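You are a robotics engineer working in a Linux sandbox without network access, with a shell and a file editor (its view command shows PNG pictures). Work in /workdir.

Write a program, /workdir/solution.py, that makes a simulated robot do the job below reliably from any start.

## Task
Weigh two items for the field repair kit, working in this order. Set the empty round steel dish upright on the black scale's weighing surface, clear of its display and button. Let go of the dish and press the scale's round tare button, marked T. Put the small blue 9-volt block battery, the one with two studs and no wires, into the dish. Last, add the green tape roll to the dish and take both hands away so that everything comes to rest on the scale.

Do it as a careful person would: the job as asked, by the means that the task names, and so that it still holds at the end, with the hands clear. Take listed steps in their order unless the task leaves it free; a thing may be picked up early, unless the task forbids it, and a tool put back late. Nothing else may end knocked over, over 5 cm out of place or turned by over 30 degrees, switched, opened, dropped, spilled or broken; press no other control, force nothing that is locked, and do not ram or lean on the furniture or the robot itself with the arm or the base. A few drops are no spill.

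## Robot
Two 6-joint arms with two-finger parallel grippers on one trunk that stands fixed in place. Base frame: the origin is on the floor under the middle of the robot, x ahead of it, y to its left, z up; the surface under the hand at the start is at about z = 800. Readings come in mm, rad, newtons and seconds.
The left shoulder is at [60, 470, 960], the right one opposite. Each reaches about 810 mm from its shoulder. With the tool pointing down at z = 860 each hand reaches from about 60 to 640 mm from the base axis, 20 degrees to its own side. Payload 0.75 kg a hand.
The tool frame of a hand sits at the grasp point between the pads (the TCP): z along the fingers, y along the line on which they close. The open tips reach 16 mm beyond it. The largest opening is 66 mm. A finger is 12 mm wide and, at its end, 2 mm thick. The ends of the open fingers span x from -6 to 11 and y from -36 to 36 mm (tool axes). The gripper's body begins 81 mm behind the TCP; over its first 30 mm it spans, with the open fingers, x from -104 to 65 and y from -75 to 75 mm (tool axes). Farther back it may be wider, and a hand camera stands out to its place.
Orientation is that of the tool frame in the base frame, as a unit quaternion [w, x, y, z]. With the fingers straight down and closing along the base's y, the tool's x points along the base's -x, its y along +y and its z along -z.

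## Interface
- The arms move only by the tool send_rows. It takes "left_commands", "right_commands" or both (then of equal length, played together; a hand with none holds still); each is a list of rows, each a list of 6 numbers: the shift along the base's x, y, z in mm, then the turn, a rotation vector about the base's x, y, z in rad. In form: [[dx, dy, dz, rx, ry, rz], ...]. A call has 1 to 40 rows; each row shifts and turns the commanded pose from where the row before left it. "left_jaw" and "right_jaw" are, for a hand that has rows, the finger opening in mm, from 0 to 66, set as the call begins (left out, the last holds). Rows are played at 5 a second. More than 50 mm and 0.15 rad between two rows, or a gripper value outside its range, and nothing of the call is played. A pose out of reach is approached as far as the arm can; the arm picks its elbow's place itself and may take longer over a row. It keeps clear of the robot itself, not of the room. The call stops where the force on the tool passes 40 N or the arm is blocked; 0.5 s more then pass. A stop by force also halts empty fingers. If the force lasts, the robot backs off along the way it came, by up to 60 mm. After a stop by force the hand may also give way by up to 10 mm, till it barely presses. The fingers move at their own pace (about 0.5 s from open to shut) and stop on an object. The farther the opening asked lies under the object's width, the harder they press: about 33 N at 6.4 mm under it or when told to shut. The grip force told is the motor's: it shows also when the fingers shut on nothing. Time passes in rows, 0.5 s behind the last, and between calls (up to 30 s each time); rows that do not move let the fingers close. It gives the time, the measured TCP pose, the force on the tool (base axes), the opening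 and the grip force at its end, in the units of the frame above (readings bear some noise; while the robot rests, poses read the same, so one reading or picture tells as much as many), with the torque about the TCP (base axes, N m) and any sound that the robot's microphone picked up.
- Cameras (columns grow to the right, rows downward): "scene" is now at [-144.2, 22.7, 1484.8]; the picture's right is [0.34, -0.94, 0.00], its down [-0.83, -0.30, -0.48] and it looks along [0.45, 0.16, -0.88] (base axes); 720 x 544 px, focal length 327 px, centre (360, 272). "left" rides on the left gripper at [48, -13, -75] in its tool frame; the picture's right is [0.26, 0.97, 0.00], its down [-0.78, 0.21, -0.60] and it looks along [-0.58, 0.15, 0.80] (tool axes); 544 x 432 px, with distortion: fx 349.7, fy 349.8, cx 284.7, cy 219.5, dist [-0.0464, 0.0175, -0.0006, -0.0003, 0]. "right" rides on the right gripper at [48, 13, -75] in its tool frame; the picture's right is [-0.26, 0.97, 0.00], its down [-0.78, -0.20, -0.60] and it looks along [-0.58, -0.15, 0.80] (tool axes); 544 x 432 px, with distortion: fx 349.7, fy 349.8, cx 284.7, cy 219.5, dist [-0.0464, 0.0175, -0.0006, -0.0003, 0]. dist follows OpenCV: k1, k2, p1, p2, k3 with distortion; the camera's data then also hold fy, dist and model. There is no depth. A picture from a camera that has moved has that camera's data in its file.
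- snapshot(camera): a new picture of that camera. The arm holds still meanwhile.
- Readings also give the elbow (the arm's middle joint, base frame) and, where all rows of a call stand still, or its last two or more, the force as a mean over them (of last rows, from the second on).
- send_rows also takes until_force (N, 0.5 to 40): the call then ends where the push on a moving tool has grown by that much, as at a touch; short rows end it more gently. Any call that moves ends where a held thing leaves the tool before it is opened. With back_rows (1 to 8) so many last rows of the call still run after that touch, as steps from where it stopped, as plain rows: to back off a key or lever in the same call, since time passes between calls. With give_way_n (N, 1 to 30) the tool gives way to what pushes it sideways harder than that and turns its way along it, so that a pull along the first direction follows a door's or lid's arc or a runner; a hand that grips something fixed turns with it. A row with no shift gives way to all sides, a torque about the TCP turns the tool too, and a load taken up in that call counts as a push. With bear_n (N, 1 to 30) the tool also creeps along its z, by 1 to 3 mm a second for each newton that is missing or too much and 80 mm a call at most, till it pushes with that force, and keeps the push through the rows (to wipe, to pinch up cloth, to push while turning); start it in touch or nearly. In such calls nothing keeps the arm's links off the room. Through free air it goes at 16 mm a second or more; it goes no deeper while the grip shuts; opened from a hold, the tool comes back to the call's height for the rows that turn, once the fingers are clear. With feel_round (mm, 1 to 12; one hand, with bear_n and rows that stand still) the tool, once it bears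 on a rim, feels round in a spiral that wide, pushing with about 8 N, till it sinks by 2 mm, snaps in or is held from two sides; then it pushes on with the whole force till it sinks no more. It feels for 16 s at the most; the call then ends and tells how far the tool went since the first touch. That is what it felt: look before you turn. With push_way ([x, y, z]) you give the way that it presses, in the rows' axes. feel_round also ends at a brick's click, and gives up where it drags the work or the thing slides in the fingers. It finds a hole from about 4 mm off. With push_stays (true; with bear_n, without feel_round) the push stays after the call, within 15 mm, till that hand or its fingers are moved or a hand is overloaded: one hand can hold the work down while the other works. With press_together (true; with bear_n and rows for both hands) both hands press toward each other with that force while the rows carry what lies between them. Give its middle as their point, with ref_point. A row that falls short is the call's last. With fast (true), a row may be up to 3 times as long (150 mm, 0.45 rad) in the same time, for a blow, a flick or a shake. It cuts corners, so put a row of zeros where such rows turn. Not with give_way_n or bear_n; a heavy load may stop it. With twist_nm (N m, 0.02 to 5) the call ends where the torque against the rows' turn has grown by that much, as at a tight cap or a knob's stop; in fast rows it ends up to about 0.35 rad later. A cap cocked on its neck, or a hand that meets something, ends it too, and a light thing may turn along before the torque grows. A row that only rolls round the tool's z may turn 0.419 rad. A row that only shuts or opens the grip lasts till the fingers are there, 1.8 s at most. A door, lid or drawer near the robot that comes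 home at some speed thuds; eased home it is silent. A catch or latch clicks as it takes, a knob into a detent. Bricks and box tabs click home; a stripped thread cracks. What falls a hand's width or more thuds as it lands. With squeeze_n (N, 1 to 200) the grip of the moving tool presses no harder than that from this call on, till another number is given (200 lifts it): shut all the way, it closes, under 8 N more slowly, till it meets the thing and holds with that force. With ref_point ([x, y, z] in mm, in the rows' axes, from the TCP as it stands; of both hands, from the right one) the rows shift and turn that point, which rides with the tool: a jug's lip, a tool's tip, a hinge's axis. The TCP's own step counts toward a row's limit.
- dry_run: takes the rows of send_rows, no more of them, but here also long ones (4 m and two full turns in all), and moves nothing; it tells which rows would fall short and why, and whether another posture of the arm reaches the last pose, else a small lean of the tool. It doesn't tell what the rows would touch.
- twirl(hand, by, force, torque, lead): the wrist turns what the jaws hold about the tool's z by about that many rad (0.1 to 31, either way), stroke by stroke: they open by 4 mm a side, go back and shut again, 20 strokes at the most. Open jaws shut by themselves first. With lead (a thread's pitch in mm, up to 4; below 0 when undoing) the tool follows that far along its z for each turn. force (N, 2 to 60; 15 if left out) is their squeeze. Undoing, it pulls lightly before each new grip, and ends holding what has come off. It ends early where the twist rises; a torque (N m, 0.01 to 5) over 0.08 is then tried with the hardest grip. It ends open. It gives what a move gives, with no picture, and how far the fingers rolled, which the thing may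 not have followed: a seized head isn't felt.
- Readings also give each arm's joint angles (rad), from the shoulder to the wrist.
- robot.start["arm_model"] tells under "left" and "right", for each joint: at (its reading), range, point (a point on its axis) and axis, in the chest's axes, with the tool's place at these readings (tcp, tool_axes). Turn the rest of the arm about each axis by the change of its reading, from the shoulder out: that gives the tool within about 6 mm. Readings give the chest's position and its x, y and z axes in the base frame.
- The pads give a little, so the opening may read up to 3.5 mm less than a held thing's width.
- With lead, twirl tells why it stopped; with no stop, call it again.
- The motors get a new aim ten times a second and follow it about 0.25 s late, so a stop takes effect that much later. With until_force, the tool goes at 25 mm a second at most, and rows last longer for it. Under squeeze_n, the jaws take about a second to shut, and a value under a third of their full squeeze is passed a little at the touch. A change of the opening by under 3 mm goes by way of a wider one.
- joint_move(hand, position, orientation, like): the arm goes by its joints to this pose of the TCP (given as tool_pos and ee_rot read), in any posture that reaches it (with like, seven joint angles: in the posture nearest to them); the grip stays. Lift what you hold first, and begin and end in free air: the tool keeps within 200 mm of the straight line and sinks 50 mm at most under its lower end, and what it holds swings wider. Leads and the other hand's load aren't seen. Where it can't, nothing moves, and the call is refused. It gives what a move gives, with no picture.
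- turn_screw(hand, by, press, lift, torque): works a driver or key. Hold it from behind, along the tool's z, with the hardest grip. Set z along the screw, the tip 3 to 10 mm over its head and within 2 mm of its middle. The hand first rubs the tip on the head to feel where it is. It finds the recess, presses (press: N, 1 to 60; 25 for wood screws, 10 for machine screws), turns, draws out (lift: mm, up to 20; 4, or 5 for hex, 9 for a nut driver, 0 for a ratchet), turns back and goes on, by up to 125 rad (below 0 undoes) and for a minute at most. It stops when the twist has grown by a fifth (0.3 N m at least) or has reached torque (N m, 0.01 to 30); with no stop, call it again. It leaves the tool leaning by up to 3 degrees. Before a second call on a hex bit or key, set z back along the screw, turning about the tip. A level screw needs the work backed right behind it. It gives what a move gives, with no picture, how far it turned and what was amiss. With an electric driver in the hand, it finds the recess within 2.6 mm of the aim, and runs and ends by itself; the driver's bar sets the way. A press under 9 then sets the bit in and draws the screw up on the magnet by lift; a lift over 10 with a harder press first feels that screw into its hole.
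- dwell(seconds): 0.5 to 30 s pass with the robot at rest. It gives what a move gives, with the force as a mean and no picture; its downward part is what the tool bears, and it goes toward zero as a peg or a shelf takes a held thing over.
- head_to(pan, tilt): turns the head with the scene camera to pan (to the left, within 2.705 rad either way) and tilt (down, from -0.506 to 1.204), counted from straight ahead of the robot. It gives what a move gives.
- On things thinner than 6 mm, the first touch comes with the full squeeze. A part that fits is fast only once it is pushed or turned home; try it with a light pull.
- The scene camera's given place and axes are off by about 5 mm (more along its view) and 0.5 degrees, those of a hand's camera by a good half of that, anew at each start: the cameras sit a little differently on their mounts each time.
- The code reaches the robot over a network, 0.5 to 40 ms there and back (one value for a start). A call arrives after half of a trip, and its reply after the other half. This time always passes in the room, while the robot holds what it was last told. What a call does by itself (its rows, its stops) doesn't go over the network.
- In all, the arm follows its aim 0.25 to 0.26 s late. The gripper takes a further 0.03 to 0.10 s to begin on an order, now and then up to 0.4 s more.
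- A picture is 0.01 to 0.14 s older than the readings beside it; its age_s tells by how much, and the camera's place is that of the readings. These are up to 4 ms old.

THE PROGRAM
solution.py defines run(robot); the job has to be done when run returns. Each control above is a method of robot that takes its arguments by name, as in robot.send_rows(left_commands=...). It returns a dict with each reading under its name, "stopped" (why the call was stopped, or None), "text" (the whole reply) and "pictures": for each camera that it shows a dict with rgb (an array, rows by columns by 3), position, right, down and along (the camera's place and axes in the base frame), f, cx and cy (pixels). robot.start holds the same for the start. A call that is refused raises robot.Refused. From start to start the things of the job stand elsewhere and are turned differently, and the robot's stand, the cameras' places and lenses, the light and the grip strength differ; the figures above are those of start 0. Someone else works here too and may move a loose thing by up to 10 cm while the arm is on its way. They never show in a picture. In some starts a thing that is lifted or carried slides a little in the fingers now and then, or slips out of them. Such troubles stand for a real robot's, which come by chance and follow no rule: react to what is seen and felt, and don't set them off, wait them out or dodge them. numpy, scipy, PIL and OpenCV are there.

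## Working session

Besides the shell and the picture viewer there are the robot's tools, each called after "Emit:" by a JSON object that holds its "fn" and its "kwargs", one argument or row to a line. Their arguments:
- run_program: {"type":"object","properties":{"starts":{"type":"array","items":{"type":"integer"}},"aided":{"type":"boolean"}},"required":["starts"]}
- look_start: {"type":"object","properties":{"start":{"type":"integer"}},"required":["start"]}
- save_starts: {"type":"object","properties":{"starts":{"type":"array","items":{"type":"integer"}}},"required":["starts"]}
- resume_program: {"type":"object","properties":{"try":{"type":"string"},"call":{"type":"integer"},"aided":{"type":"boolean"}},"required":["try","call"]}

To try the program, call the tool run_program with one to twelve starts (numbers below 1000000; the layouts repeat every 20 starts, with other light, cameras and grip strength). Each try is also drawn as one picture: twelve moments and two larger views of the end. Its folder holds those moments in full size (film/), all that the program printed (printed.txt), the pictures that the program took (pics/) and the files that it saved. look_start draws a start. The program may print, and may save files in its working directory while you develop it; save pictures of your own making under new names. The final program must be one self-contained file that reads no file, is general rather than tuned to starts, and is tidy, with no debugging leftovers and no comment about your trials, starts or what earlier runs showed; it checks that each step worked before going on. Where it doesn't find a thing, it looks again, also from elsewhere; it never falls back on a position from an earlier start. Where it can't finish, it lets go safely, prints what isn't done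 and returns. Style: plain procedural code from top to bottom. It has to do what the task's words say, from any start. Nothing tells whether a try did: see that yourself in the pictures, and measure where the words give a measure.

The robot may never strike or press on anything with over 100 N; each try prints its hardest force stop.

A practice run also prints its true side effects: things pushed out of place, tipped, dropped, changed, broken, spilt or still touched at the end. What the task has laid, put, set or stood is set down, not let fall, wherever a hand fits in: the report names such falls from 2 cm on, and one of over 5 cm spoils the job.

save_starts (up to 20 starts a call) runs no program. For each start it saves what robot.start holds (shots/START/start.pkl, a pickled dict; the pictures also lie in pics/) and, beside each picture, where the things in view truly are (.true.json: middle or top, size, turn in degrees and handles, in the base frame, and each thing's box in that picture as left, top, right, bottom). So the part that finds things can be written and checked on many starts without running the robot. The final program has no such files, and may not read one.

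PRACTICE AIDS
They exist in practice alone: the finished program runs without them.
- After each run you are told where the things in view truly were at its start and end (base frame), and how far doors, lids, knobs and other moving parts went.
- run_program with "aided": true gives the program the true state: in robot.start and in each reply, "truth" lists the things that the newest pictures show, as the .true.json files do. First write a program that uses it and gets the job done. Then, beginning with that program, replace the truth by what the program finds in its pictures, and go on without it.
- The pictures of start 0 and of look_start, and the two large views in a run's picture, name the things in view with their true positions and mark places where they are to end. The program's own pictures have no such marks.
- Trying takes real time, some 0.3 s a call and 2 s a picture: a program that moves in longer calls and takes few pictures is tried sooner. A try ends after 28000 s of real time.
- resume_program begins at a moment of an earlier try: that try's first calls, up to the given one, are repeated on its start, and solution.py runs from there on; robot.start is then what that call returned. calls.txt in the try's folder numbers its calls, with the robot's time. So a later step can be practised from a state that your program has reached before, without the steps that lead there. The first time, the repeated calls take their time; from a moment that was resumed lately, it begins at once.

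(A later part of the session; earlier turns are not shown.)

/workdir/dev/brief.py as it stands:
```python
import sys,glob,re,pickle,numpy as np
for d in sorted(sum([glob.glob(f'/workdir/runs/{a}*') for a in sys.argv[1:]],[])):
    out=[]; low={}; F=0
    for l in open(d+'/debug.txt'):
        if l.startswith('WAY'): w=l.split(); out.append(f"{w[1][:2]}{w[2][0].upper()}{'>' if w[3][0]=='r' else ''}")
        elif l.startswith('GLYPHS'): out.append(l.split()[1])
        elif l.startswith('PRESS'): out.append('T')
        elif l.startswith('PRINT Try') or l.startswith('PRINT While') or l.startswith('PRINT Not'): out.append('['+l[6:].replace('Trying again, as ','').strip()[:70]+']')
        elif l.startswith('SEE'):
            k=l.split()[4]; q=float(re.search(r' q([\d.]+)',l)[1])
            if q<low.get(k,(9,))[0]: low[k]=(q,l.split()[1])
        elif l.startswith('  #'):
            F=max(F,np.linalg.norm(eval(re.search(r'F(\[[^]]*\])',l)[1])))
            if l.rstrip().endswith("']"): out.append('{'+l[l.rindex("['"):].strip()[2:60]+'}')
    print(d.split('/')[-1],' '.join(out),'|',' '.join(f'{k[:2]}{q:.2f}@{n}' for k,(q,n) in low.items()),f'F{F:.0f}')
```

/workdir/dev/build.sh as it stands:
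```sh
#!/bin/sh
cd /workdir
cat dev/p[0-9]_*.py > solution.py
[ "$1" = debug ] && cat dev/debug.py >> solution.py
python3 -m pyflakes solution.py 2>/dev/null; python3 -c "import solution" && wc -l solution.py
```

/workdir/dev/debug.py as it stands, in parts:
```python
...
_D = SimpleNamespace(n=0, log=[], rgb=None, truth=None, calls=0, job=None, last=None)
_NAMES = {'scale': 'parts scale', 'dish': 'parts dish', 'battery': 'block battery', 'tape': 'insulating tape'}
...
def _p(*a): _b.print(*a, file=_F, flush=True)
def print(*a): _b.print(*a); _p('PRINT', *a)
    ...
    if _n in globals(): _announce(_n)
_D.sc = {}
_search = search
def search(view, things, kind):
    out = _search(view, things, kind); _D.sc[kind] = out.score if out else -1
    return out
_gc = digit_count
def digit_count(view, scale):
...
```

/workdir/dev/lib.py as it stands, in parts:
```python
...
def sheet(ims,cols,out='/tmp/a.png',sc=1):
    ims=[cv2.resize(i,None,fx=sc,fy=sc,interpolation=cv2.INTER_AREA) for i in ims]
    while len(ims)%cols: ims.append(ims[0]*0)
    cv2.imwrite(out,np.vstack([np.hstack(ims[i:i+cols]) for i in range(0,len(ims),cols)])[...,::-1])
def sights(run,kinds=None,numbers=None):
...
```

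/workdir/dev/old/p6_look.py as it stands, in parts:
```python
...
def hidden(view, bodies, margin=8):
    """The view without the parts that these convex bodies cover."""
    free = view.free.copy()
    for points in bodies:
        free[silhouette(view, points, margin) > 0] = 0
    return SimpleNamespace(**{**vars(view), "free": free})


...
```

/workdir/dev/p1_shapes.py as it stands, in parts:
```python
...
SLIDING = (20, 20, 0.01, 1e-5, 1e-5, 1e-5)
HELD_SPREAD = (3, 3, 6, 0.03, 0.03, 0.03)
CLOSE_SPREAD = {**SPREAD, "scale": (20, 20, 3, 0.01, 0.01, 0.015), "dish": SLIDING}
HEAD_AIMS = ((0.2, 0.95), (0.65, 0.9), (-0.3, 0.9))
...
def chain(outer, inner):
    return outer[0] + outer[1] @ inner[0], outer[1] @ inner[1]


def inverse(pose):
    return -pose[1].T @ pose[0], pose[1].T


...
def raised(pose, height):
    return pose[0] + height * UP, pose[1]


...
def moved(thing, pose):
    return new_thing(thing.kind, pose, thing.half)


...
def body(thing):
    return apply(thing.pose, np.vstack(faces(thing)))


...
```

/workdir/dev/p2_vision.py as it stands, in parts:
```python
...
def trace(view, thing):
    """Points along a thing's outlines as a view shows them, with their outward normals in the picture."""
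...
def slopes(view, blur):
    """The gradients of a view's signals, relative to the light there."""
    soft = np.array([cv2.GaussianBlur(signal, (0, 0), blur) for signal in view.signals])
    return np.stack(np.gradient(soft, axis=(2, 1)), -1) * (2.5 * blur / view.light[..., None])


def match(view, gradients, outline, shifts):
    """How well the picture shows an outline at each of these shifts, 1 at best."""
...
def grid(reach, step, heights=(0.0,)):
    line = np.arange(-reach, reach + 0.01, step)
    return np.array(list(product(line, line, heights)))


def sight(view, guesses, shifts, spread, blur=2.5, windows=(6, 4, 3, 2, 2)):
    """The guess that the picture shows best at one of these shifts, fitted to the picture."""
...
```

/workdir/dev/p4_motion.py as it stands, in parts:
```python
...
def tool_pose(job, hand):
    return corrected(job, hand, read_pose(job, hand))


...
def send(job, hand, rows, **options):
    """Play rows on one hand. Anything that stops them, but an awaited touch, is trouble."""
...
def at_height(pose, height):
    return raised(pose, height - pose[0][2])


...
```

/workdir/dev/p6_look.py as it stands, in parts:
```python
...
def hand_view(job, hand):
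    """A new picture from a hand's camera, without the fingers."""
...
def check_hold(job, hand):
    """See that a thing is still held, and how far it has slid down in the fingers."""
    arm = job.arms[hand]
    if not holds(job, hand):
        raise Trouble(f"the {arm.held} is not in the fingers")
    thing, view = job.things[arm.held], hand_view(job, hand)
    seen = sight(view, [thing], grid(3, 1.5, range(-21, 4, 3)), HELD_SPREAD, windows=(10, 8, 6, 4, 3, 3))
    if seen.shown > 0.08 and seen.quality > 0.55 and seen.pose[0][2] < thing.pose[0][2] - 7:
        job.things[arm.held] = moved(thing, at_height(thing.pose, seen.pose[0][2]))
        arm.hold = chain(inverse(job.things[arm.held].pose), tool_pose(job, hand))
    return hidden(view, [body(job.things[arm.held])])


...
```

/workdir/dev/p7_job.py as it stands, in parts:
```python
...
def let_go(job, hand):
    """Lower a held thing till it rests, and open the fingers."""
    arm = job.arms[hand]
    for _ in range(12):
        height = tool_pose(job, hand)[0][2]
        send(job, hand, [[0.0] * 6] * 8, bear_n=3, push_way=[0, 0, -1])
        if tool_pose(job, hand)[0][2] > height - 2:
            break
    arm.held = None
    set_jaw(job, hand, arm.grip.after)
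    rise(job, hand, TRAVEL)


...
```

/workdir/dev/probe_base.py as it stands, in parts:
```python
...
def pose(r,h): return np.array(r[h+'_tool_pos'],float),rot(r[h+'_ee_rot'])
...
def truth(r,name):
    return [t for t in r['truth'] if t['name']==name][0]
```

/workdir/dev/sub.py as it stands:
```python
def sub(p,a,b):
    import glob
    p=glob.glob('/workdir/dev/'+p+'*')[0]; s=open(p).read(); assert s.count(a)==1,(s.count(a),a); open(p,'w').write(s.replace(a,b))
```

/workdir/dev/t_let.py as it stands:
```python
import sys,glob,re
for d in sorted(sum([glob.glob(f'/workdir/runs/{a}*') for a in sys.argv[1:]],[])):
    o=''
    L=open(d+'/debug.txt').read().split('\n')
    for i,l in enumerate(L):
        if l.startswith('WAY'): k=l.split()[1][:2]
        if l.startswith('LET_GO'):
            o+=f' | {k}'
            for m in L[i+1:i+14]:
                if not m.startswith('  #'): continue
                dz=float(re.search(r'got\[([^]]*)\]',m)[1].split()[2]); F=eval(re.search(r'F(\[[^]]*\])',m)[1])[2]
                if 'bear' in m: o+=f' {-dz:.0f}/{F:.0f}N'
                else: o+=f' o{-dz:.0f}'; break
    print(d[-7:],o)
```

Emit:
{"fn": "run_program", "kwargs": {
  "starts": [0,1,13,14,15,16,17,18,19],
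  "aided": true
}}

```text
start 0: the program ran to its end; ended at 313 s after 216 calls; force stops 0; side effects: none; picture: runs/011_start0/film.png
truly, at the start (base frame, mm): parts dish middle [390.0, 131.0, 821.0], turned 83.0 degrees; parts scale pan top [398.0, -100.0, 818.0], turned -90.0 degrees; parts scale tare button middle [294.0, -155.0, 819.0], slid to -0.0 (shut 0.0, open 2.0); block battery middle [377.0, 374.0, 824.0], turned 22.0 degrees; insulating tape middle [388.0, 293.0, 809.0], turned 179.0 degrees; parts scale middle [380.0, -100.0, 809.0], turned -90.0 degrees; red battery plug middle [658.0, -9.0, 846.0], turned 162.0 degrees; black shrink sleeve middle [645.0, 530.0, 802.0], turned 10.0 degrees; black pack lead middle [674.0, 47.0, 851.0]; red pack lead middle [675.0, 47.0, 852.0]; purple battery pack middle [669.0, 54.0, 843.0], turned -88.0 degrees; red encoder power wire middle [738.0, 303.0, 814.0]; clear balance plug middle [666.0, 126.0, 848.0], turned -151.0 degrees; black encoder power wire middle [741.0, 308.0, 812.0]; motor phase socket middle [748.0, 295.0, 822.0], turned 118.0 degrees; axle carrier middle [676.0, 57.0, 823.0], turned -89.0 degrees
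truly, at the end (base frame, mm): parts dish middle [396.0, -101.0, 839.0], turned 127.0 degrees; parts scale pan top [398.0, -100.0, 818.0], turned -90.0 degrees; parts scale tare button middle [294.0, -155.0, 819.0], slid to -0.0 (shut 0.0, open 2.0); block battery middle [420.0, -65.0, 856.0], turned -31.0 degrees; insulating tape middle [372.0, -103.0, 841.0], turned 167.0 degrees; bare spare frame middle [585.0, -554.0, 801.0], turned -70.0 degrees; bare spare frame middle [584.0, -680.0, 801.0], turned -20.0 degrees; flux brush middle [580.0, 650.0, 805.0], turned -10.0 degrees; purple pasted board middle [565.0, 765.0, 806.0], turned -98.0 degrees
truly, parts that move: parts scale tare button slides from 0 (shut) to 2 (open) mm: -0 at the start, -0 to 2 on the way, -0 at the end
END calls 216 cpu 53

start 1: the program ran to its end; ended at 297 s after 195 calls; force stops 0; side effects: none; picture: runs/011_start1/film.png
truly, at the start (base frame, mm): parts dish middle [311.0, 55.0, 821.0], turned -143.0 degrees; parts scale pan top [398.0, -150.0, 818.0], turned -90.0 degrees; parts scale tare button middle [294.0, -205.0, 819.0], slid to -0.0 (shut 0.0, open 2.0); block battery middle [348.0, 205.0, 824.0], turned -93.0 degrees; insulating tape middle [377.0, 345.0, 809.0], turned 44.0 degrees; parts scale middle [380.0, -150.0, 809.0], turned -90.0 degrees; clear balance plug middle [666.0, 76.0, 848.0], turned -151.0 degrees; black sleeved pack cable middle [654.0, 37.0, 834.0]; red balance lead middle [671.0, 50.0, 845.0]; LED strip offcut middle [644.0, 38.0, 804.0]; purple battery pack middle [669.0, 4.0, 843.0], turned -88.0 degrees; black pack lead middle [674.0, -3.0, 851.0]; red pack lead middle [675.0, -3.0, 852.0]; red slip ring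 lead middle [695.0, 44.0, 838.0]; axle carrier middle [676.0, 7.0, 823.0], turned -89.0 degrees; M3 screw middle [565.0, 486.0, 803.0], turned -160.0 degrees
truly, at the end (base frame, mm): parts dish middle [396.0, -154.0, 839.0], turned 164.0 degrees; parts scale pan top [398.0, -150.0, 818.0], turned -90.0 degrees; parts scale tare button middle [294.0, -205.0, 819.0], slid to -0.0 (shut 0.0, open 2.0); block battery middle [432.0, -136.0, 856.0], turned -149.0 degrees; insulating tape middle [379.0, -147.0, 841.0], turned 17.0 degrees; bare spare frame middle [585.0, -604.0, 801.0], turned -70.0 degrees; flux brush middle [580.0, 600.0, 805.0], turned -10.0 degrees; purple pasted board middle [565.0, 715.0, 806.0], turned -98.0 degrees; bare spare frame middle [584.0, -730.0, 801.0], turned -20.0 degrees; blue heat-proof board middle [575.0, 780.0, 802.0], turned -90.0 degrees; yellow spare pack middle [670.0, -465.0, 808.0], turned 0.0 degrees
truly, parts that move: parts scale tare button slides from 0 (shut) to 2 (open) mm: -0 at the start, -0 to 1.6 on the way, -0 at the end
END calls 195 cpu 53

start 13: the program ran to its end; ended at 301 s after 206 calls; force stops 0; side effects: none; picture: runs/011_start13/film.png
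truly, at the start (base frame, mm): parts dish middle [302.0, -7.0, 821.0], turned -158.0 degrees; parts scale pan top [398.0, -200.0, 818.0], turned -90.0 degrees; parts scale tare button middle [294.0, -255.0, 819.0], slid to -0.0 (shut 0.0, open 2.0); block battery middle [251.0, 293.0, 824.0], turned 142.0 degrees; insulating tape middle [459.0, 85.0, 809.0], turned -69.0 degrees; parts scale middle [380.0, -200.0, 809.0], turned -90.0 degrees; clear balance plug middle [666.0, 26.0, 848.0], turned -151.0 degrees; black sleeved pack cable middle [654.0, -12.0, 834.0]; red balance lead middle [671.0, 0.0, 845.0]; LED strip offcut middle [644.0, -12.0, 804.0]; purple battery pack middle [669.0, -45.0, 843.0], turned -88.0 degrees; black pack lead middle [674.0, -52.0, 851.0]; red pack lead middle [675.0, -52.0, 852.0]; axle carrier middle [676.0, -43.0, 823.0], turned -89.0 degrees; red battery plug middle [658.0, -109.0, 846.0], turned 162.0 degrees; sleeved voltage regulator middle [695.0, -45.0, 840.0], turned -90.0 degrees
truly, at the end (base frame, mm): parts dish middle [393.0, -195.0, 839.0], turned 170.0 degrees; parts scale pan top [398.0, -200.0, 818.0], turned -90.0 degrees; parts scale tare button middle [294.0, -255.0, 819.0], slid to -0.0 (shut 0.0, open 2.0); block battery middle [362.0, -216.0, 856.0], turned 30.0 degrees; insulating tape middle [413.0, -185.0, 841.0], turned -114.0 degrees; bare spare frame middle [585.0, -654.0, 801.0], turned -70.0 degrees; purple pasted board middle [565.0, 665.0, 806.0], turned -98.0 degrees; flux brush middle [579.0, 550.0, 805.0], turned -10.0 degrees; blue heat-proof board middle [575.0, 730.0, 802.0], turned -90.0 degrees; sponge middle [300.0, 900.0, 816.0]; bare spare frame middle [584.0, -780.0, 801.0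], turned -20.0 degrees; green power board middle [575.0, 770.0, 809.0], turned -84.0 degrees; parts scale middle [380.0, -200.0, 809.0], turned -90.0 degrees; yellow spare pack middle [670.0, -515.0, 808.0], turned 0.0 degrees; blue spare pack middle [670.0, -445.0, 808.0], turned 0.0 degrees
truly, parts that move: parts scale tare button slides from 0 (shut) to 2 (open) mm: -0 at the start, -0 to 2 on the way, -0 at the end
END calls 206 cpu 56

start 14: the program ran to its end; ended at 345 s after 220 calls; force stops 0; side effects: none; picture: runs/011_start14/film.png
truly, at the start (base frame, mm): parts dish middle [444.0, 98.0, 821.0], turned 92.0 degrees; parts scale pan top [398.0, -100.0, 818.0], turned -90.0 degrees; parts scale tare button middle [294.0, -155.0, 819.0], slid to -0.0 (shut 0.0, open 2.0); block battery middle [267.0, 327.0, 824.0], turned 55.0 degrees; insulating tape middle [372.0, 355.0, 809.0], turned -140.0 degrees; parts scale middle [380.0, -100.0, 809.0], turned -90.0 degrees; clear balance plug middle [666.0, 126.0, 848.0], turned -151.0 degrees; black sleeved pack cable middle [654.0, 87.0, 834.0]; LED strip offcut middle [644.0, 88.0, 804.0]; red battery plug middle [658.0, -9.0, 846.0], turned 162.0 degrees; purple battery pack middle [669.0, 54.0, 843.0], turned -88.0 degrees; black pack lead middle [674.0, 47.0, 851.0]; red pack lead middle [675.0, 47.0, 852.0]; axle carrier middle [676.0, 57.0, 823.0], turned -89.0 degrees
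truly, at the end (base frame, mm): parts dish middle [401.0, -102.0, 839.0], turned 142.0 degrees; parts scale pan top [398.0, -100.0, 818.0], turned -90.0 degrees; parts scale tare button middle [294.0, -155.0, 819.0], slid to -0.0 (shut 0.0, open 2.0); block battery middle [417.0, -71.0, 856.0], turned 61.0 degrees; insulating tape middle [382.0, -112.0, 841.0], turned -139.0 degrees; bare spare frame middle [585.0, -554.0, 801.0], turned -70.0 degrees; bare spare frame middle [584.0, -680.0, 801.0], turned -20.0 degrees; flux brush middle [580.0, 650.0, 805.0], turned -10.0 degrees; purple pasted board middle [565.0, 765.0, 806.0], turned -98.0 degrees
truly, parts that move: parts scale tare button slides from 0 (shut) to 2 (open) mm: -0 at the start, -0 to 2 on the way, -0 at the end
Trying again, as the tape is not where it was.
END calls 220 cpu 66

start 15: the program ran to its end; ended at 233 s after 145 calls; force stops 0; side effects: none; picture: runs/011_start15/film.png
truly, at the start (base frame, mm): parts dish middle [325.0, 160.0, 821.0], turned -82.0 degrees; parts scale pan top [398.0, -50.0, 818.0], turned -90.0 degrees; parts scale tare button middle [294.0, -105.0, 819.0], slid to -0.0 (shut 0.0, open 2.0); block battery middle [250.0, 434.0, 824.0], turned 53.0 degrees; insulating tape middle [454.0, 431.0, 809.0], turned -180.0 degrees; bare spare frame middle [585.0, -504.0, 801.0], turned -70.0 degrees; bare spare frame middle [584.0, -630.0, 801.0], turned -20.0 degrees; yellow spare pack middle [670.0, -365.0, 808.0], turned 0.0 degrees; spare distance sensor middle [700.0, -495.0, 802.0], turned -104.0 degrees; blue spare pack middle [670.0, -295.0, 808.0], turned 0.0 degrees; spare distance sensor middle [725.0, -450.0, 802.0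], turned -82.0 degrees; spare controller board middle [715.0, -595.0, 806.0], turned -80.0 degrees; black spare pack lead middle [736.0, -371.0, 803.0]; red spare pack lead middle [736.0, -359.0, 803.0]; M3 screw middle [565.0, 586.0, 803.0], turned -160.0 degrees; black spare pack lead middle [736.0, -301.0, 803.0]
truly, at the end (base frame, mm): parts dish middle [395.0, -49.0, 839.0], turned -52.0 degrees; parts scale pan top [398.0, -50.0, 818.0], turned -90.0 degrees; parts scale tare button middle [294.0, -105.0, 819.0], slid to -0.0 (shut 0.0, open 2.0); block battery middle [375.0, -17.0, 856.0], turned -60.0 degrees; insulating tape middle [395.0, -76.0, 841.0], turned 126.0 degrees; bare spare frame middle [585.0, -504.0, 801.0], turned -70.0 degrees; bare spare frame middle [584.0, -630.0, 801.0], turned -20.0 degrees; flux brush middle [579.0, 700.0, 805.0], turned -10.0 degrees; purple pasted board middle [565.0, 815.0, 806.0], turned -98.0 degrees
truly, parts that move: parts scale tare button slides from 0 (shut) to 2 (open) mm: -0 at the start, -0 to 2 on the way, -0 at the end
END calls 145 cpu 47

start 16: the program ran to its end; ended at 290 s after 198 calls; force stops 0; side effects: none; picture: runs/011_start16/film.png
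truly, at the start (base frame, mm): parts dish middle [374.0, 171.0, 821.0], turned 60.0 degrees; parts scale pan top [448.0, -50.0, 818.0], turned -90.0 degrees; parts scale tare button middle [344.0, -105.0, 819.0], slid to -0.0 (shut 0.0, open 2.0); block battery middle [313.0, 392.0, 824.0], turned 42.0 degrees; insulating tape middle [537.0, 262.0, 809.0], turned 14.0 degrees; parts scale middle [430.0, -50.0, 809.0], turned -90.0 degrees
truly, at the end (base frame, mm): parts dish middle [452.0, -48.0, 839.0], turned -7.0 degrees; parts scale pan top [448.0, -50.0, 818.0], turned -90.0 degrees; parts scale tare button middle [344.0, -105.0, 819.0], slid to -0.0 (shut 0.0, open 2.0); block battery middle [436.0, -17.0, 856.0], turned -60.0 degrees; insulating tape middle [453.0, -74.0, 841.0], turned -5.0 degrees; bare spare frame middle [635.0, -504.0, 801.0], turned -70.0 degrees; bare spare frame middle [634.0, -630.0, 801.0], turned -20.0 degrees; flux brush middle [630.0, 700.0, 805.0], turned -10.0 degrees
truly, parts that move: parts scale tare button slides from 0 (shut) to 2 (open) mm: -0 at the start, -0 to 2 on the way, -0 at the end
END calls 198 cpu 55

start 17: the program ran to its end; ended at 275 s after 186 calls; force stops 0; side effects: none; picture: runs/011_start17/film.png
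truly, at the start (base frame, mm): parts dish middle [299.0, 193.0, 821.0], turned -80.0 degrees; parts scale pan top [398.0, -50.0, 818.0], turned -90.0 degrees; parts scale tare button middle [294.0, -105.0, 819.0], slid to -0.0 (shut 0.0, open 2.0); block battery middle [418.0, 302.0, 824.0], turned 31.0 degrees; insulating tape middle [399.0, 424.0, 809.0], turned -160.0 degrees; parts scale middle [380.0, -50.0, 809.0], turned -90.0 degrees; red battery plug middle [658.0, 41.0, 846.0], turned 162.0 degrees; black pack lead middle [674.0, 97.0, 851.0]; red pack lead middle [675.0, 97.0, 852.0]; purple battery pack middle [669.0, 104.0, 843.0], turned -88.0 degrees; axle carrier middle [676.0, 107.0, 823.0], turned -89.0 degrees; LED strip offcut middle [644.0, 138.0, 804.0]; sleeved voltage regulator middle [695.0, 105.0, 840.0], turned -90.0 degrees; clear balance plug middle [666.0, 176.0, 848.0], turned -151.0 degrees; M3 screw middle [565.0, 586.0, 803.0], turned -160.0 degrees
truly, at the end (base frame, mm): parts dish middle [401.0, -45.0, 839.0], turned -118.0 degrees; parts scale pan top [398.0, -50.0, 818.0], turned -90.0 degrees; parts scale tare button middle [294.0, -105.0, 819.0], slid to -0.0 (shut 0.0, open 2.0); block battery middle [382.0, -13.0, 856.0], turned -59.0 degrees; insulating tape middle [422.0, -58.0, 841.0], turned 151.0 degrees; bare spare frame middle [585.0, -504.0, 801.0], turned -70.0 degrees; bare spare frame middle [584.0, -630.0, 801.0], turned -20.0 degrees; flux brush middle [580.0, 700.0, 805.0], turned -10.0 degrees
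truly, parts that move: parts scale tare button slides from 0 (shut) to 2 (open) mm: -0 at the start, -0 to 2 on the way, -0 at the end
END calls 186 cpu 50

start 18: the program ran to its end; ended at 336 s after 229 calls; force stops 0; side effects: none; picture: runs/011_start18/film.png
truly, at the start (base frame, mm): parts dish middle [369.0, 54.0, 821.0], turned -83.0 degrees; parts scale pan top [398.0, -150.0, 818.0], turned -90.0 degrees; parts scale tare button middle [294.0, -205.0, 819.0], slid to -0.0 (shut 0.0, open 2.0); block battery middle [301.0, 345.0, 824.0], turned -171.0 degrees; insulating tape middle [312.0, 200.0, 809.0], turned 177.0 degrees; parts scale middle [380.0, -150.0, 809.0], turned -90.0 degrees; red battery plug middle [658.0, -59.0, 846.0], turned 162.0 degrees; black pack lead middle [674.0, -3.0, 851.0]; red pack lead middle [675.0, -3.0, 852.0]; purple battery pack middle [669.0, 4.0, 843.0], turned -88.0 degrees; black sleeved pack cable middle [654.0, 37.0, 834.0]; LED strip offcut middle [644.0, 38.0, 804.0]; axle carrier middle [676.0, 7.0, 823.0], turned -89.0 degrees; red balance lead middle [671.0, 50.0, 845.0]; clear balance plug middle [666.0, 76.0, 848.0], turned -151.0 degrees; sleeved voltage regulator middle [695.0, 5.0, 840.0], turned -90.0 degrees
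truly, at the end (base frame, mm): parts dish middle [398.0, -145.0, 839.0], turned -45.0 degrees; parts scale pan top [398.0, -150.0, 818.0], turned -90.0 degrees; parts scale tare button middle [294.0, -205.0, 819.0], slid to -0.0 (shut 0.0, open 2.0); block battery middle [360.0, -165.0, 856.0], turned 31.0 degrees; insulating tape middle [419.0, -143.0, 841.0], turned 135.0 degrees; bare spare frame middle [585.0, -604.0, 801.0], turned -70.0 degrees; flux brush middle [580.0, 600.0, 805.0], turned -10.0 degrees; purple pasted board middle [565.0, 715.0, 806.0], turned -98.0 degrees; bare spare frame middle [584.0, -730.0, 801.0], turned -20.0 degrees; blue heat-proof board middle [575.0, 780.0, 802.0], turned -90.0 degrees; yellow spare pack middle [670.0, -465.0, 808.0], turned 0.0 degrees
truly, parts that move: parts scale tare button slides from 0 (shut) to 2 (open) mm: -0 at the start, -0 to 2 on the way, -0 at the end
Trying again, as the dish is not where it was.
END calls 229 cpu 59

start 19: the program ran to its end; ended at 314 s after 219 calls; force stops 0; side effects: none; picture: runs/011_start19/film.png
truly, at the start (base frame, mm): parts dish middle [494.0, 98.0, 821.0], turned -100.0 degrees; parts scale pan top [448.0, -100.0, 818.0], turned -90.0 degrees; parts scale tare button middle [344.0, -155.0, 819.0], slid to -0.0 (shut 0.0, open 2.0); block battery middle [361.0, 158.0, 824.0], turned 60.0 degrees; insulating tape middle [425.0, 251.0, 809.0], turned 131.0 degrees; parts scale middle [430.0, -100.0, 809.0], turned -90.0 degrees; clear balance plug middle [716.0, 126.0, 848.0], turned -151.0 degrees; black sleeved pack cable middle [704.0, 88.0, 834.0]
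truly, at the end (base frame, mm): parts dish middle [446.0, -106.0, 839.0], turned -160.0 degrees; parts scale pan top [448.0, -100.0, 818.0], turned -90.0 degrees; block battery middle [459.0, -74.0, 856.0], turned 63.0 degrees; insulating tape middle [433.0, -129.0, 841.0], turned 162.0 degrees; bare spare frame middle [635.0, -554.0, 801.0], turned -70.0 degrees; flux brush middle [629.0, 650.0, 805.0], turned -10.0 degrees; bare spare frame middle [634.0, -680.0, 801.0], turned -20.0 degrees; purple pasted board middle [615.0, 765.0, 806.0], turned -98.0 degrees
truly, parts that move: parts scale tare button slides from 0 (shut) to 2 (open) mm: -0 at the start, -0 to 1.9 on the way, -0 at the end
END calls 219 cpu 56
```

```bash
cd /workdir; python3 dev/brief.py 011; python3 dev/t_let.py 011; for d in runs/011*; do echo -n "${d#runs/} "; grep -A1 '^CHECK_HOLD' $d/debug.txt | grep SEE | python3 -c "
import sys,re
for l in sys.stdin:
    g=lambda k:float(re.search(k+r'\[([^]]*)\]',l)[1].split()[2])
    print(l.split()[4][0]+'%.0f'%g(' d')+('(%.0f)'%g('err') if abs(g(' d'))>5 and 'err' in l else ''),end=' ')
print()"; done
```

```text
011_start0 diL 3 T {heard: click']} 1 baL> 1 baR 2 taL> 2 taR 2 | sc0.97@28 di0.59@40 ba0.69@16 ta0.82@44 F28
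011_start1 diR 3 T {heard: click']} 1 baL> 1 baR 2 taL> 2 taR 2 | sc0.99@1 di0.75@22 ba0.76@15 ta0.83@43 F26
011_start13 diR 3 T {heard: click']} 1 baL> 1 baR 2 taL> 2 taR 2 | sc0.98@7 di0.62@24 ba0.72@27 ta0.80@44 F29
011_start14 diL 3 T {heard: click']} 1 baL> 1 baR 2 taL> [the tape is not where it was.] 2 taL> 2 taR 2 | sc0.99@1 di0.66@24 ba0.56@33 ta0.00@30 F31
011_start15 diL 3 T {heard: click']} 1 baL 2 taL 2 | sc0.99@1 di0.76@4 ba0.74@14 ta0.85@34 F28
011_start16 diL 3 T {heard: click']} 1 baL 2 taL> 2 taR 2 | sc0.99@1 di0.65@5 ba0.74@41 ta0.86@42 F37
011_start17 diL 3 T {heard: click']} 1 baL 2 taL> 2 taR 2 | sc0.98@1 di0.56@3 ba0.57@39 ta0.81@40 F35
011_start18 diR [the dish is not where it was.] diR 3 T {heard: click']} 1 baL> 1 baR 2 taL> 2 taR 2 | sc0.97@1 di0.19@3 ba0.61@16 ta0.87@47 F29
011_start19 diL 3 T {heard: click']} 1 baL> 1 baR 2 taL> 2 taR 2 | sc0.98@12 di0.54@24 ba0.59@27 ta0.89@44 F31
_start0  | di 8/7N 0/9N o1 | ba 3/3N 2/8N o2 | ba 8/11N -0/8N o2 | ta 7/11N -0/9N o2 | ta 8/7N 0/8N o3
_start1  | di 6/7N -0/7N o0 | ba 10/12N -0/8N o0 | ba 7/8N -0/9N o4 | ta 10/11N -0/7N o-0 | ta 10/10N -0/8N o2
start13  | di 4/6N 1/6N o1 | ba 8/11N -0/10N o4 | ba 8/6N 0/8N o0 | ta 9/9N 0/8N o-0 | ta 7/12N -0/9N o3
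start14  | di 2/4N o-0 | ba 9/10N -0/8N o0 | ba 7/10N -0/10N o-0 | ta 10/11N -0/10N o0 | ta 5/10N 0/8N o-0
start15  | di 4/7N -0/6N o-0 | ba 8/9N -0/7N o-0 | ta 8/9N 0/8N o-0
start16  | di 10/6N 0/6N o0 | ba 6/6N 0/7N o5 | ta 8/8N 0/7N o2 | ta 7/11N -0/10N o4
start17  | di 4/6N 0/5N o3 | ba 12/10N -0/8N o4 | ta 13/8N 0/10N o1 | ta 8/9N 0/8N o3
start18  | di 13/3N 6/6N 1/6N o0 | ba 7/5N 20/9N -0/7N o1 | ba 11/16N -0/12N o3 | ta 13/11N -0/8N o2 | ta 8/12N -0/8N o2
start19  | di 9/6N 1/8N o-0 | ba 5/3N 0/7N o0 | ba 7/6N -0/7N o4 | ta 8/11N -0/8N o0 | ta 7/9N -0/6N o2
011_start0 d-4 d-0 b-2 b-3 b-2 b2 b3 t0 t0 t0 t1 
011_start1 d2 d-1 b-1 b-1 b-2 b-2 t1 t1 t1 t0 t0 
011_start13 d4 d4 b-1 b-1 b-1 b1 b3 t1 t1 t0 t0 
011_start14 d1 d4 b-2 b-1 b-1 b-2 b-3 t1 t1 t1 t-2 t-1 
011_start15 d1 d-1 b2 b-2 b0 t0 t0 t1 
011_start16 d3 d1 b6(4) b-3 b-3 t-0 t-2 t0 t1 
011_start17 d-0 d-1 b4 b4 b2 t0 t-0 t-0 t0 t-0 
011_start18 d4 d-12(-8) d9(1) b-4 b-3 b-20(-21) b-3 b4 t0 t0 t0 t0 
011_start19 d-3 d4 b2 b4 b-1 b2 t0 t0 t0 t1 
```

View /workdir/runs/011_start18/film.png

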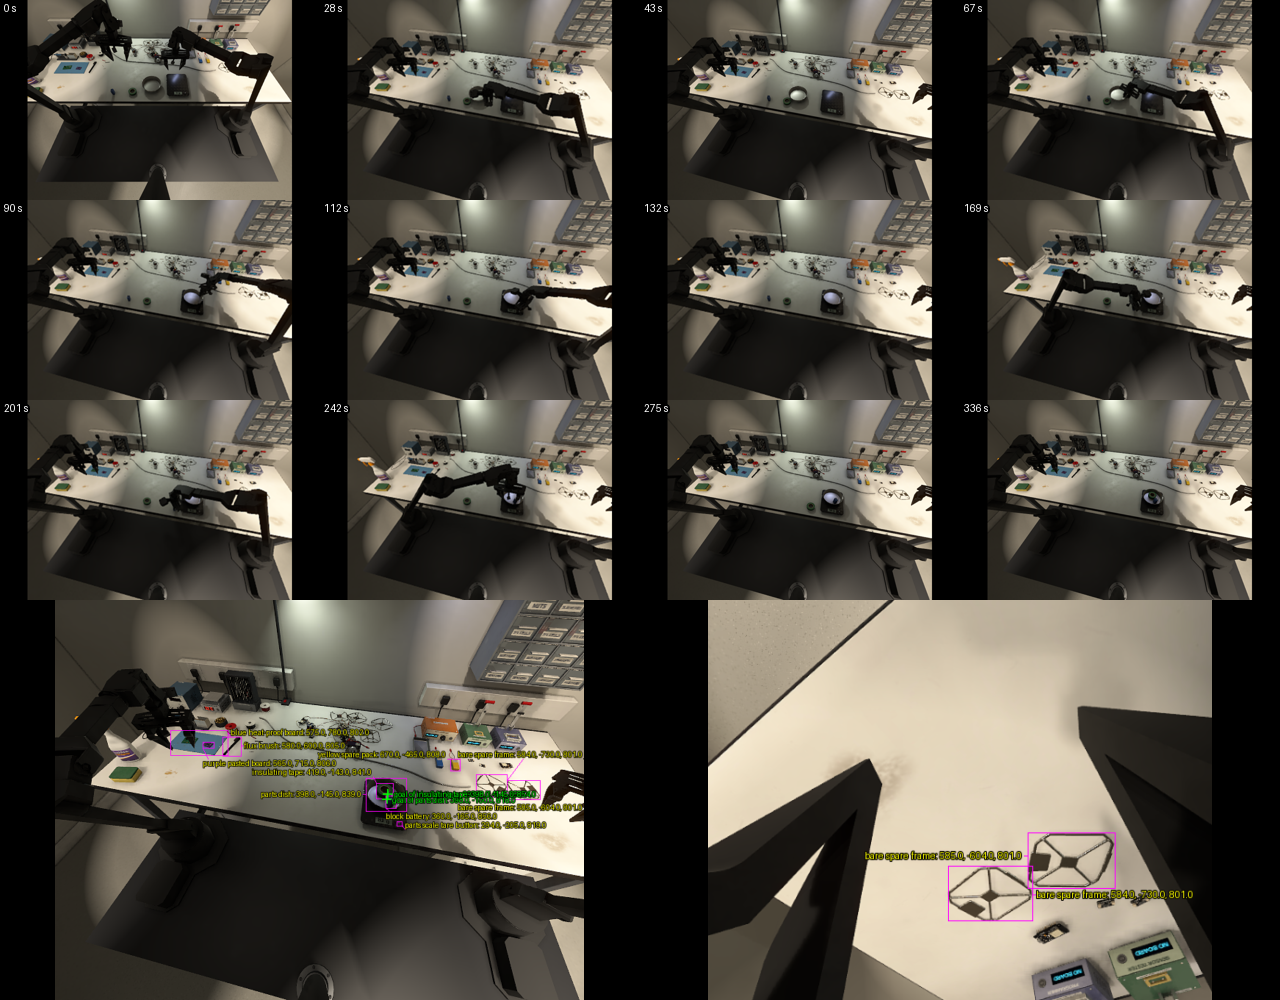

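```bash
cd /workdir; grep -A1 '^CHECK_HOLD' runs/011_start18/debug.txt | grep SEE | cut -c1-190 | head -7; cat > /tmp/a.py <<'E'
exec(open('/workdir/dev/lib.py').read())
ims=[]
for run,ns in (('011_start18',[8,9,20,21]),):
    for S in sights('/workdir/runs/'+run,None,ns):
        ims.append(cv2.imread(glob.glob(f'/workdir/runs/{run}/see{S.n:03d}*')[0])[...,::-1])
sheet(ims,4,sc=.75)
E
python3 /tmp/a.py
```

```text
SEE 7 #49 right dish p[401.4 135.5 867.6] d[ 3.  -1.2  3.7] r[ 0.1  1.4 -0.2] half[75. 75. 21.] s0.25 q0.75 v0.11 true [398.0, 126.0, 860.0] tilt 2 err[3.4 9.5 7.6]
SEE 8 #55 right dish p[386.4   5.6 861.2] d[-12.    1.2 -12. ] r[ 0.7 -2.6 -0.1] half[75. 75. 21.] s0.35 q0.87 v0.11 true [396.0, -4.0, 869.0] tilt 2 err[-9.6  9.6 -7.8]
SEE 9 #58 right dish p[ 404.2 -137.2  874.8] d[4.7 2.9 8.6] r[-1.5  1.3  0. ] half[75. 75. 21.] s0.08 q0.95 v0.11 true [397.0, -147.0, 874.0] tilt 3 err[7.2 9.8 0.8]
SEE 18 #105 left battery p[305.5 360.  861.8] d[ 3.5  1.4 -3.7] r[ 0.2 -1.1 -0. ] half[13.1  8.6 22.5] s0.32 q0.78 v0.46 true [302.0, 344.0, 867.0] tilt 0 err[ 3.5 16.  -5.2]
SEE 19 #108 left battery p[296.  177.4 862.9] d[ 3.3 -0.5 -3.2] r[-0.3 -1.2  0.7] half[13.1  8.6 22.5] s0.35 q0.80 v0.47 true [293.0, 163.0, 868.0] tilt 1 err[ 3.  14.4 -5.1]
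SEE 20 #110 left battery p[292.7  -4.  842.8] d[  7.9  -5.9 -20. ] r[-2.4 -3.7 -1.5] half[13.1  8.6 22.5] s0.25 q0.77 v0.56 true [285.0, -13.0, 864.0] tilt 1 err[  7.7   9.  -21.2]
SEE 25 #142 right battery p[292.5  -5.3 903. ] d[ 0.7 -0.9 -3. ] r[ 5.7  0.6 -1.3] half[13.1  8.6 22.5] s0.50 q0.85 v0.47 true [289.0, -17.0, 908.0] tilt 1 err[ 3.5 11.7 -5. ]
```

View /tmp/a.png

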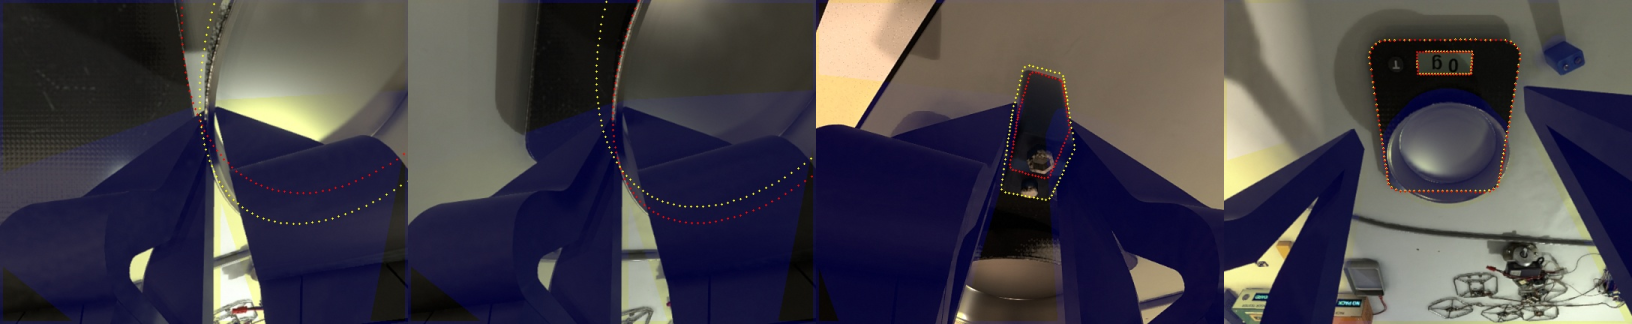

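```bash
cd /workdir; cat > /tmp/b.py <<'E'
exec(open('/workdir/dev/lib.py').read())
import re,pickle
from multiprocessing import Pool
def one(run):
    L=open(run+'/debug.txt').read().split('\n'); R=[]
    ns=[int(L[i+1].split()[1]) for i,l in enumerate(L) if l.startswith('CHECK_HOLD') and L[i+1].startswith('SEE')]
    for S in sights(run,None,ns):
        g=S.guesses[0]
        if not S.truth: continue
        g=moved(g,at_height(g.pose,S.truth['centre'][2]-(1.5 if g.kind=='battery' else 0))) if abs(g.pose[0][2]-S.truth['centre'][2])>8 else g
        row=[]
        for dz in (0,10,16):
            G=moved(g,raised(g.pose,dz))
            a=sight(S.view,[G],grid(3,1.5,(-3,0,3)),(3,3,1,.03,.03,.03),windows=(8,6,4,3,3))
            b=sight(S.view,[G],grid(3,1.5,range(-21,-8,3)),(3,3,3,.03,.03,.03),windows=(8,6,4,3,3))
            row.append((a.score,b.score,a.quality,b.quality,b.pose[0][2]-G.pose[0][2]+dz))
        R.append((g.kind,np.array(row)))
    return R
R=sum(Pool(6).map(one,sorted(glob.glob('/workdir/runs/01[01]*'))),[])
for k in ('dish','battery','tape'):
    v=np.array([r for kk,r in R if kk==k]); print(k,len(v))
    for j,dz in enumerate((0,10,16)):
        ds=v[:,j,1]-v[:,j,0]; dq=v[:,j,3]-v[:,j,2]
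        print('  ',dz,'ds',(np.percentile(ds,[0,5,25,50,75,95,100])*100).round(),'dq',(np.percentile(dq,[0,5,25,50,75,95,100])*100).round(),'zerr',np.percentile(v[:,j,4],[0,5,50,95,100]).round(), 'rate',(ds>0.05).mean().round(2))
E
nproc; python3 /tmp/b.py
```

```text
2
dish 31
   0 ds [-32. -22. -12.  -4.   2.   4.  12.] dq [-44. -39. -14.   0.   0.   2.  20.] zerr [-4. -4. -1.  2.  3.] rate 0.03
   10 ds [-31.  -8.   3.   6.  13.  25.  27.] dq [-64. -28.  -0.   4.  20.  63.  74.] zerr [ 2.  3.  6. 10. 10.] rate 0.58
   16 ds [-6. -0.  4. 12. 34. 45. 55.] dq [-12.  -6.   0.   9.  70.  92.  96.] zerr [ 3.  5. 10. 16. 17.] rate 0.71
battery 62
   0 ds [-41. -35. -24. -16. -11.   4.   6.] dq [-67. -63. -35. -18.  -8.   1.  13.] zerr [-18. -14.  -9.  -4.  -1.] rate 0.05
   10 ds [-14.   0.  10.  15.  21.  32.  37.] dq [-19.  -1.  20.  30.  39.  56.  57.] zerr [-7. -5. -1.  4.  6.] rate 0.89
   16 ds [ 8. 14. 22. 26. 34. 39. 43.] dq [25. 29. 40. 47. 53. 61. 67.] zerr [-3. -3.  0.  6.  6.] rate 1.0
tape 70
   0 ds [-44. -41. -37. -31. -24. -19.  -6.] dq [-29.  -4.  -0.   0.   0.   0.   2.] zerr [-2. -1.  0.  1.  2.] rate 0.0
   10 ds [ 6. 15. 26. 30. 36. 46. 55.] dq [-4. -1.  0. 30. 49. 77. 84.] zerr [-2. -1.  0.  1.  2.] rate 1.0
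   16 ds [22. 28. 35. 40. 43. 54. 64.] dq [31. 40. 51. 68. 75. 84. 88.] zerr [-2. -1.  0.  1.  3.] rate 1.0
```

```bash
cd /workdir; cat > /tmp/e.py <<'E'
exec(open('dev/sub.py').read())
sub('p1_','HELD_SPREAD = (3, 3, 6, 0.03, 0.03, 0.03)\n','')
s=open('dev/p6_look.py').read()
a=s.index('    thing, view = job.things[arm.held], hand_view'); b=s.index('    return hidden(view, [body(job.things[arm.held])])')
s=s[:a]+'''    thing, view, shifts = job.things[arm.held], hand_view(job, hand), grid(3, 1.5, range(-21, 4, 3))
    slid = shifts[:, 2] < -4
    best = np.argmax(match(view, slopes(view, 2.5), trace(view, thing), shifts) - 0.07 * slid)
    if slid[best]:
        job.things[arm.held] = moved(thing, raised(thing.pose, shifts[best, 2]))
        arm.hold = chain(inverse(job.things[arm.held].pose), tool_pose(job, hand))
'''+s[b:]
open('dev/p6_look.py','w').write(s)
sub('p7_','''    for _ in range(12):
        height = tool_pose(job, hand)[0][2]
        send(job, hand, [[0.0] * 6] * 8, bear_n=3, push_way=[0, 0, -1])
        if tool_pose(job, hand)[0][2] > height - 2:
''','''    for count in range(12):
        height = tool_pose(job, hand)[0][2]
        send(job, hand, [[0.0] * 6] * 8, bear_n=3, push_way=[0, 0, -1])
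        if count and tool_pose(job, hand)[0][2] > height - 2:
''')
s=open('dev/debug.py').read()
s=s.replace("_D.sc = {}\n","""_D.sc = {}
_ch = check_hold
def check_hold(job, hand):
    k = job.arms[hand].held; z = job.things[k].pose[0][2]; out = _ch(job, hand); t = (_D.truth or {}).get(_NAMES[k])
    _p(f"HOLD {k} #{_D.piccall} slide {job.things[k].pose[0][2] - z:.0f} true {t['centre'][2] - z if t else np.nan:.0f} tilt {t['tilt'] if t else ''}"); return out
""")
open('dev/debug.py','w').write(s)
s=open('dev/brief.py').read()
s=s.replace("        elif l.startswith('GLYPHS')","        elif l.startswith('HOLD'):\n            w=l.split()\n            if float(w[4]) or abs(float(w[6]))>7: out.append(f'~{w[4]}/{w[6]}')\n        elif l.startswith('GLYPHS')").replace("if l.rstrip().endswith(\"']\"):","if l.rstrip().endswith(\"']\") and 'click' not in l:")
open('dev/brief.py','w').write(s)
E
python3 /tmp/e.py; dev/build.sh
```

```text
1106 solution.py
```

Emit:
{"fn": "run_program", "kwargs": {
  "starts": [120,127,133]
}}

```text
start 120: the program ran to its end; ended at 274 s after 173 calls; force stops 0; side effects: none; picture: runs/012_start120/film.png
truly, at the start (base frame, mm): parts dish middle [390.0, 131.0, 821.0], turned 83.0 degrees; parts scale pan top [398.0, -100.0, 818.0], turned -90.0 degrees; parts scale tare button middle [294.0, -155.0, 819.0], slid to -0.0 (shut 0.0, open 2.0); block battery middle [377.0, 374.0, 824.0], turned 22.0 degrees; insulating tape middle [388.0, 293.0, 809.0], turned 179.0 degrees; parts scale middle [380.0, -100.0, 809.0], turned -90.0 degrees; red battery plug middle [658.0, -9.0, 846.0], turned 162.0 degrees; black pack lead middle [674.0, 47.0, 851.0]; red pack lead middle [675.0, 47.0, 852.0]; purple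 battery pack middle [669.0, 54.0, 843.0], turned -88.0 degrees; black sleeved pack cable middle [654.0, 87.0, 834.0]; LED strip offcut middle [644.0, 88.0, 804.0]; axle carrier middle [676.0, 57.0, 823.0], turned -89.0 degrees; red balance lead middle [671.0, 100.0, 845.0]; clear balance plug middle [666.0, 126.0, 848.0], turned -151.0 degrees; sleeved voltage regulator middle [695.0, 55.0, 840.0], turned -90.0 degrees
truly, at the end (base frame, mm): parts dish middle [395.0, -100.0, 839.0], turned 127.0 degrees; parts scale pan top [398.0, -100.0, 818.0], turned -90.0 degrees; parts scale tare button middle [294.0, -155.0, 819.0], slid to -0.0 (shut 0.0, open 2.0); block battery middle [376.0, -66.0, 856.0], turned -61.0 degrees; insulating tape middle [413.0, -112.0, 841.0], turned 142.0 degrees; bare spare frame middle [585.0, -554.0, 801.0], turned -70.0 degrees; bare spare frame middle [584.0, -680.0, 801.0], turned -20.0 degrees; flux brush middle [580.0, 650.0, 805.0], turned -10.0 degrees; purple pasted board middle [565.0, 765.0, 806.0], turned -98.0 degrees
truly, parts that move: parts scale tare button slides from 0 (shut) to 2 (open) mm: -0 at the start, -0 to 2 on the way, -0 at the end

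start 127: the program ran to its end; ended at 302 s after 199 calls; force stops 0; side effects: none; picture: runs/012_start127/film.png
truly, at the start (base frame, mm): parts dish middle [380.0, 95.0, 821.0], turned -90.0 degrees; parts scale pan top [398.0, -100.0, 818.0], turned -90.0 degrees; parts scale tare button middle [294.0, -155.0, 819.0], slid to -0.0 (shut 0.0, open 2.0); block battery middle [256.0, 173.0, 824.0], turned -124.0 degrees; insulating tape middle [354.0, 254.0, 809.0], turned 92.0 degrees; parts scale middle [380.0, -100.0, 809.0], turned -90.0 degrees; red battery plug middle [658.0, -9.0, 846.0], turned 162.0 degrees; black pack lead middle [674.0, 47.0, 851.0]; red pack lead middle [675.0, 47.0, 852.0]; purple battery pack middle [669.0, 54.0, 843.0], turned -88.0 degrees; black sleeved pack cable middle [654.0, 87.0, 834.0]; axle carrier middle [676.0, 57.0, 823.0], turned -89.0 degrees; LED strip offcut middle [644.0, 88.0, 804.0]; sleeved voltage regulator middle [695.0, 55.0, 840.0], turned -90.0 degrees; clear balance plug middle [666.0, 126.0, 848.0], turned -151.0 degrees
truly, at the end (base frame, mm): parts dish middle [394.0, -98.0, 839.0], turned -170.0 degrees; parts scale pan top [398.0, -100.0, 818.0], turned -90.0 degrees; parts scale tare button middle [294.0, -155.0, 819.0], slid to -0.0 (shut 0.0, open 2.0); block battery middle [409.0, -64.0, 856.0], turned -120.0 degrees; insulating tape middle [394.0, -117.0, 841.0], turned 4.0 degrees; bare spare frame middle [585.0, -554.0, 801.0], turned -70.0 degrees; flux brush middle [580.0, 650.0, 805.0], turned -10.0 degrees; bare spare frame middle [584.0, -680.0, 801.0], turned -20.0 degrees; purple pasted board middle [565.0, 765.0, 806.0], turned -98.0 degrees
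truly, parts that move: parts scale tare button slides from 0 (shut) to 2 (open) mm: -0 at the start, -0 to 2 on the way, -0 at the end

start 133: the program ran to its end; ended at 339 s after 221 calls; force stops 0; side effects: none; picture: runs/012_start133/film.png
truly, at the start (base frame, mm): parts dish middle [302.0, -7.0, 821.0], turned -158.0 degrees; parts scale pan top [398.0, -200.0, 818.0], turned -90.0 degrees; parts scale tare button middle [294.0, -255.0, 819.0], slid to -0.0 (shut 0.0, open 2.0); block battery middle [251.0, 293.0, 824.0], turned 142.0 degrees; insulating tape middle [459.0, 85.0, 809.0], turned -69.0 degrees; parts scale middle [380.0, -200.0, 809.0], turned -90.0 degrees; red battery plug middle [658.0, -109.0, 846.0], turned 162.0 degrees; black sleeved pack cable middle [654.0, -12.0, 834.0]; black pack lead middle [674.0, -52.0, 851.0]; purple battery pack middle [669.0, -45.0, 843.0], turned -88.0 degrees; red pack lead middle [675.0, -52.0, 852.0]; LED strip offcut middle [644.0, -12.0, 804.0]; axle carrier middle [676.0, -43.0, 823.0], turned -89.0 degrees; red balance lead middle [671.0, 0.0, 845.0]; clear balance plug middle [666.0, 26.0, 848.0], turned -151.0 degrees; sleeved voltage regulator middle [695.0, -45.0, 840.0], turned -90.0 degrees
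truly, at the end (base frame, mm): parts dish middle [392.0, -199.0, 839.0], turned 167.0 degrees; parts scale pan top [398.0, -200.0, 818.0], turned -90.0 degrees; parts scale tare button middle [294.0, -255.0, 819.0], slid to -0.0 (shut 0.0, open 2.0); block battery middle [358.0, -220.0, 856.0], turned 31.0 degrees; insulating tape middle [411.0, -190.0, 841.0], turned -108.0 degrees; bare spare frame middle [585.0, -654.0, 801.0], turned -70.0 degrees; purple pasted board middle [565.0, 665.0, 806.0], turned -98.0 degrees; flux brush middle [579.0, 550.0, 805.0], turned -10.0 degrees; blue heat-proof board middle [575.0, 730.0, 802.0], turned -90.0 degrees; sponge middle [300.0, 900.0, 816.0]; bare spare frame middle [584.0, -780.0, 801.0], turned -20.0 degrees; green power board middle [575.0, 770.0, 809.0], turned -84.0 degrees; parts scale middle [380.0, -200.0, 809.0], turned -90.0 degrees; yellow spare pack middle [670.0, -515.0, 808.0], turned 0.0 degrees
truly, parts that move: parts scale tare button slides from 0 (shut) to 2 (open) mm: -0 at the start, -0 to 2 on the way, -0 at the end
Trying again, as the tape is not where it was.
```

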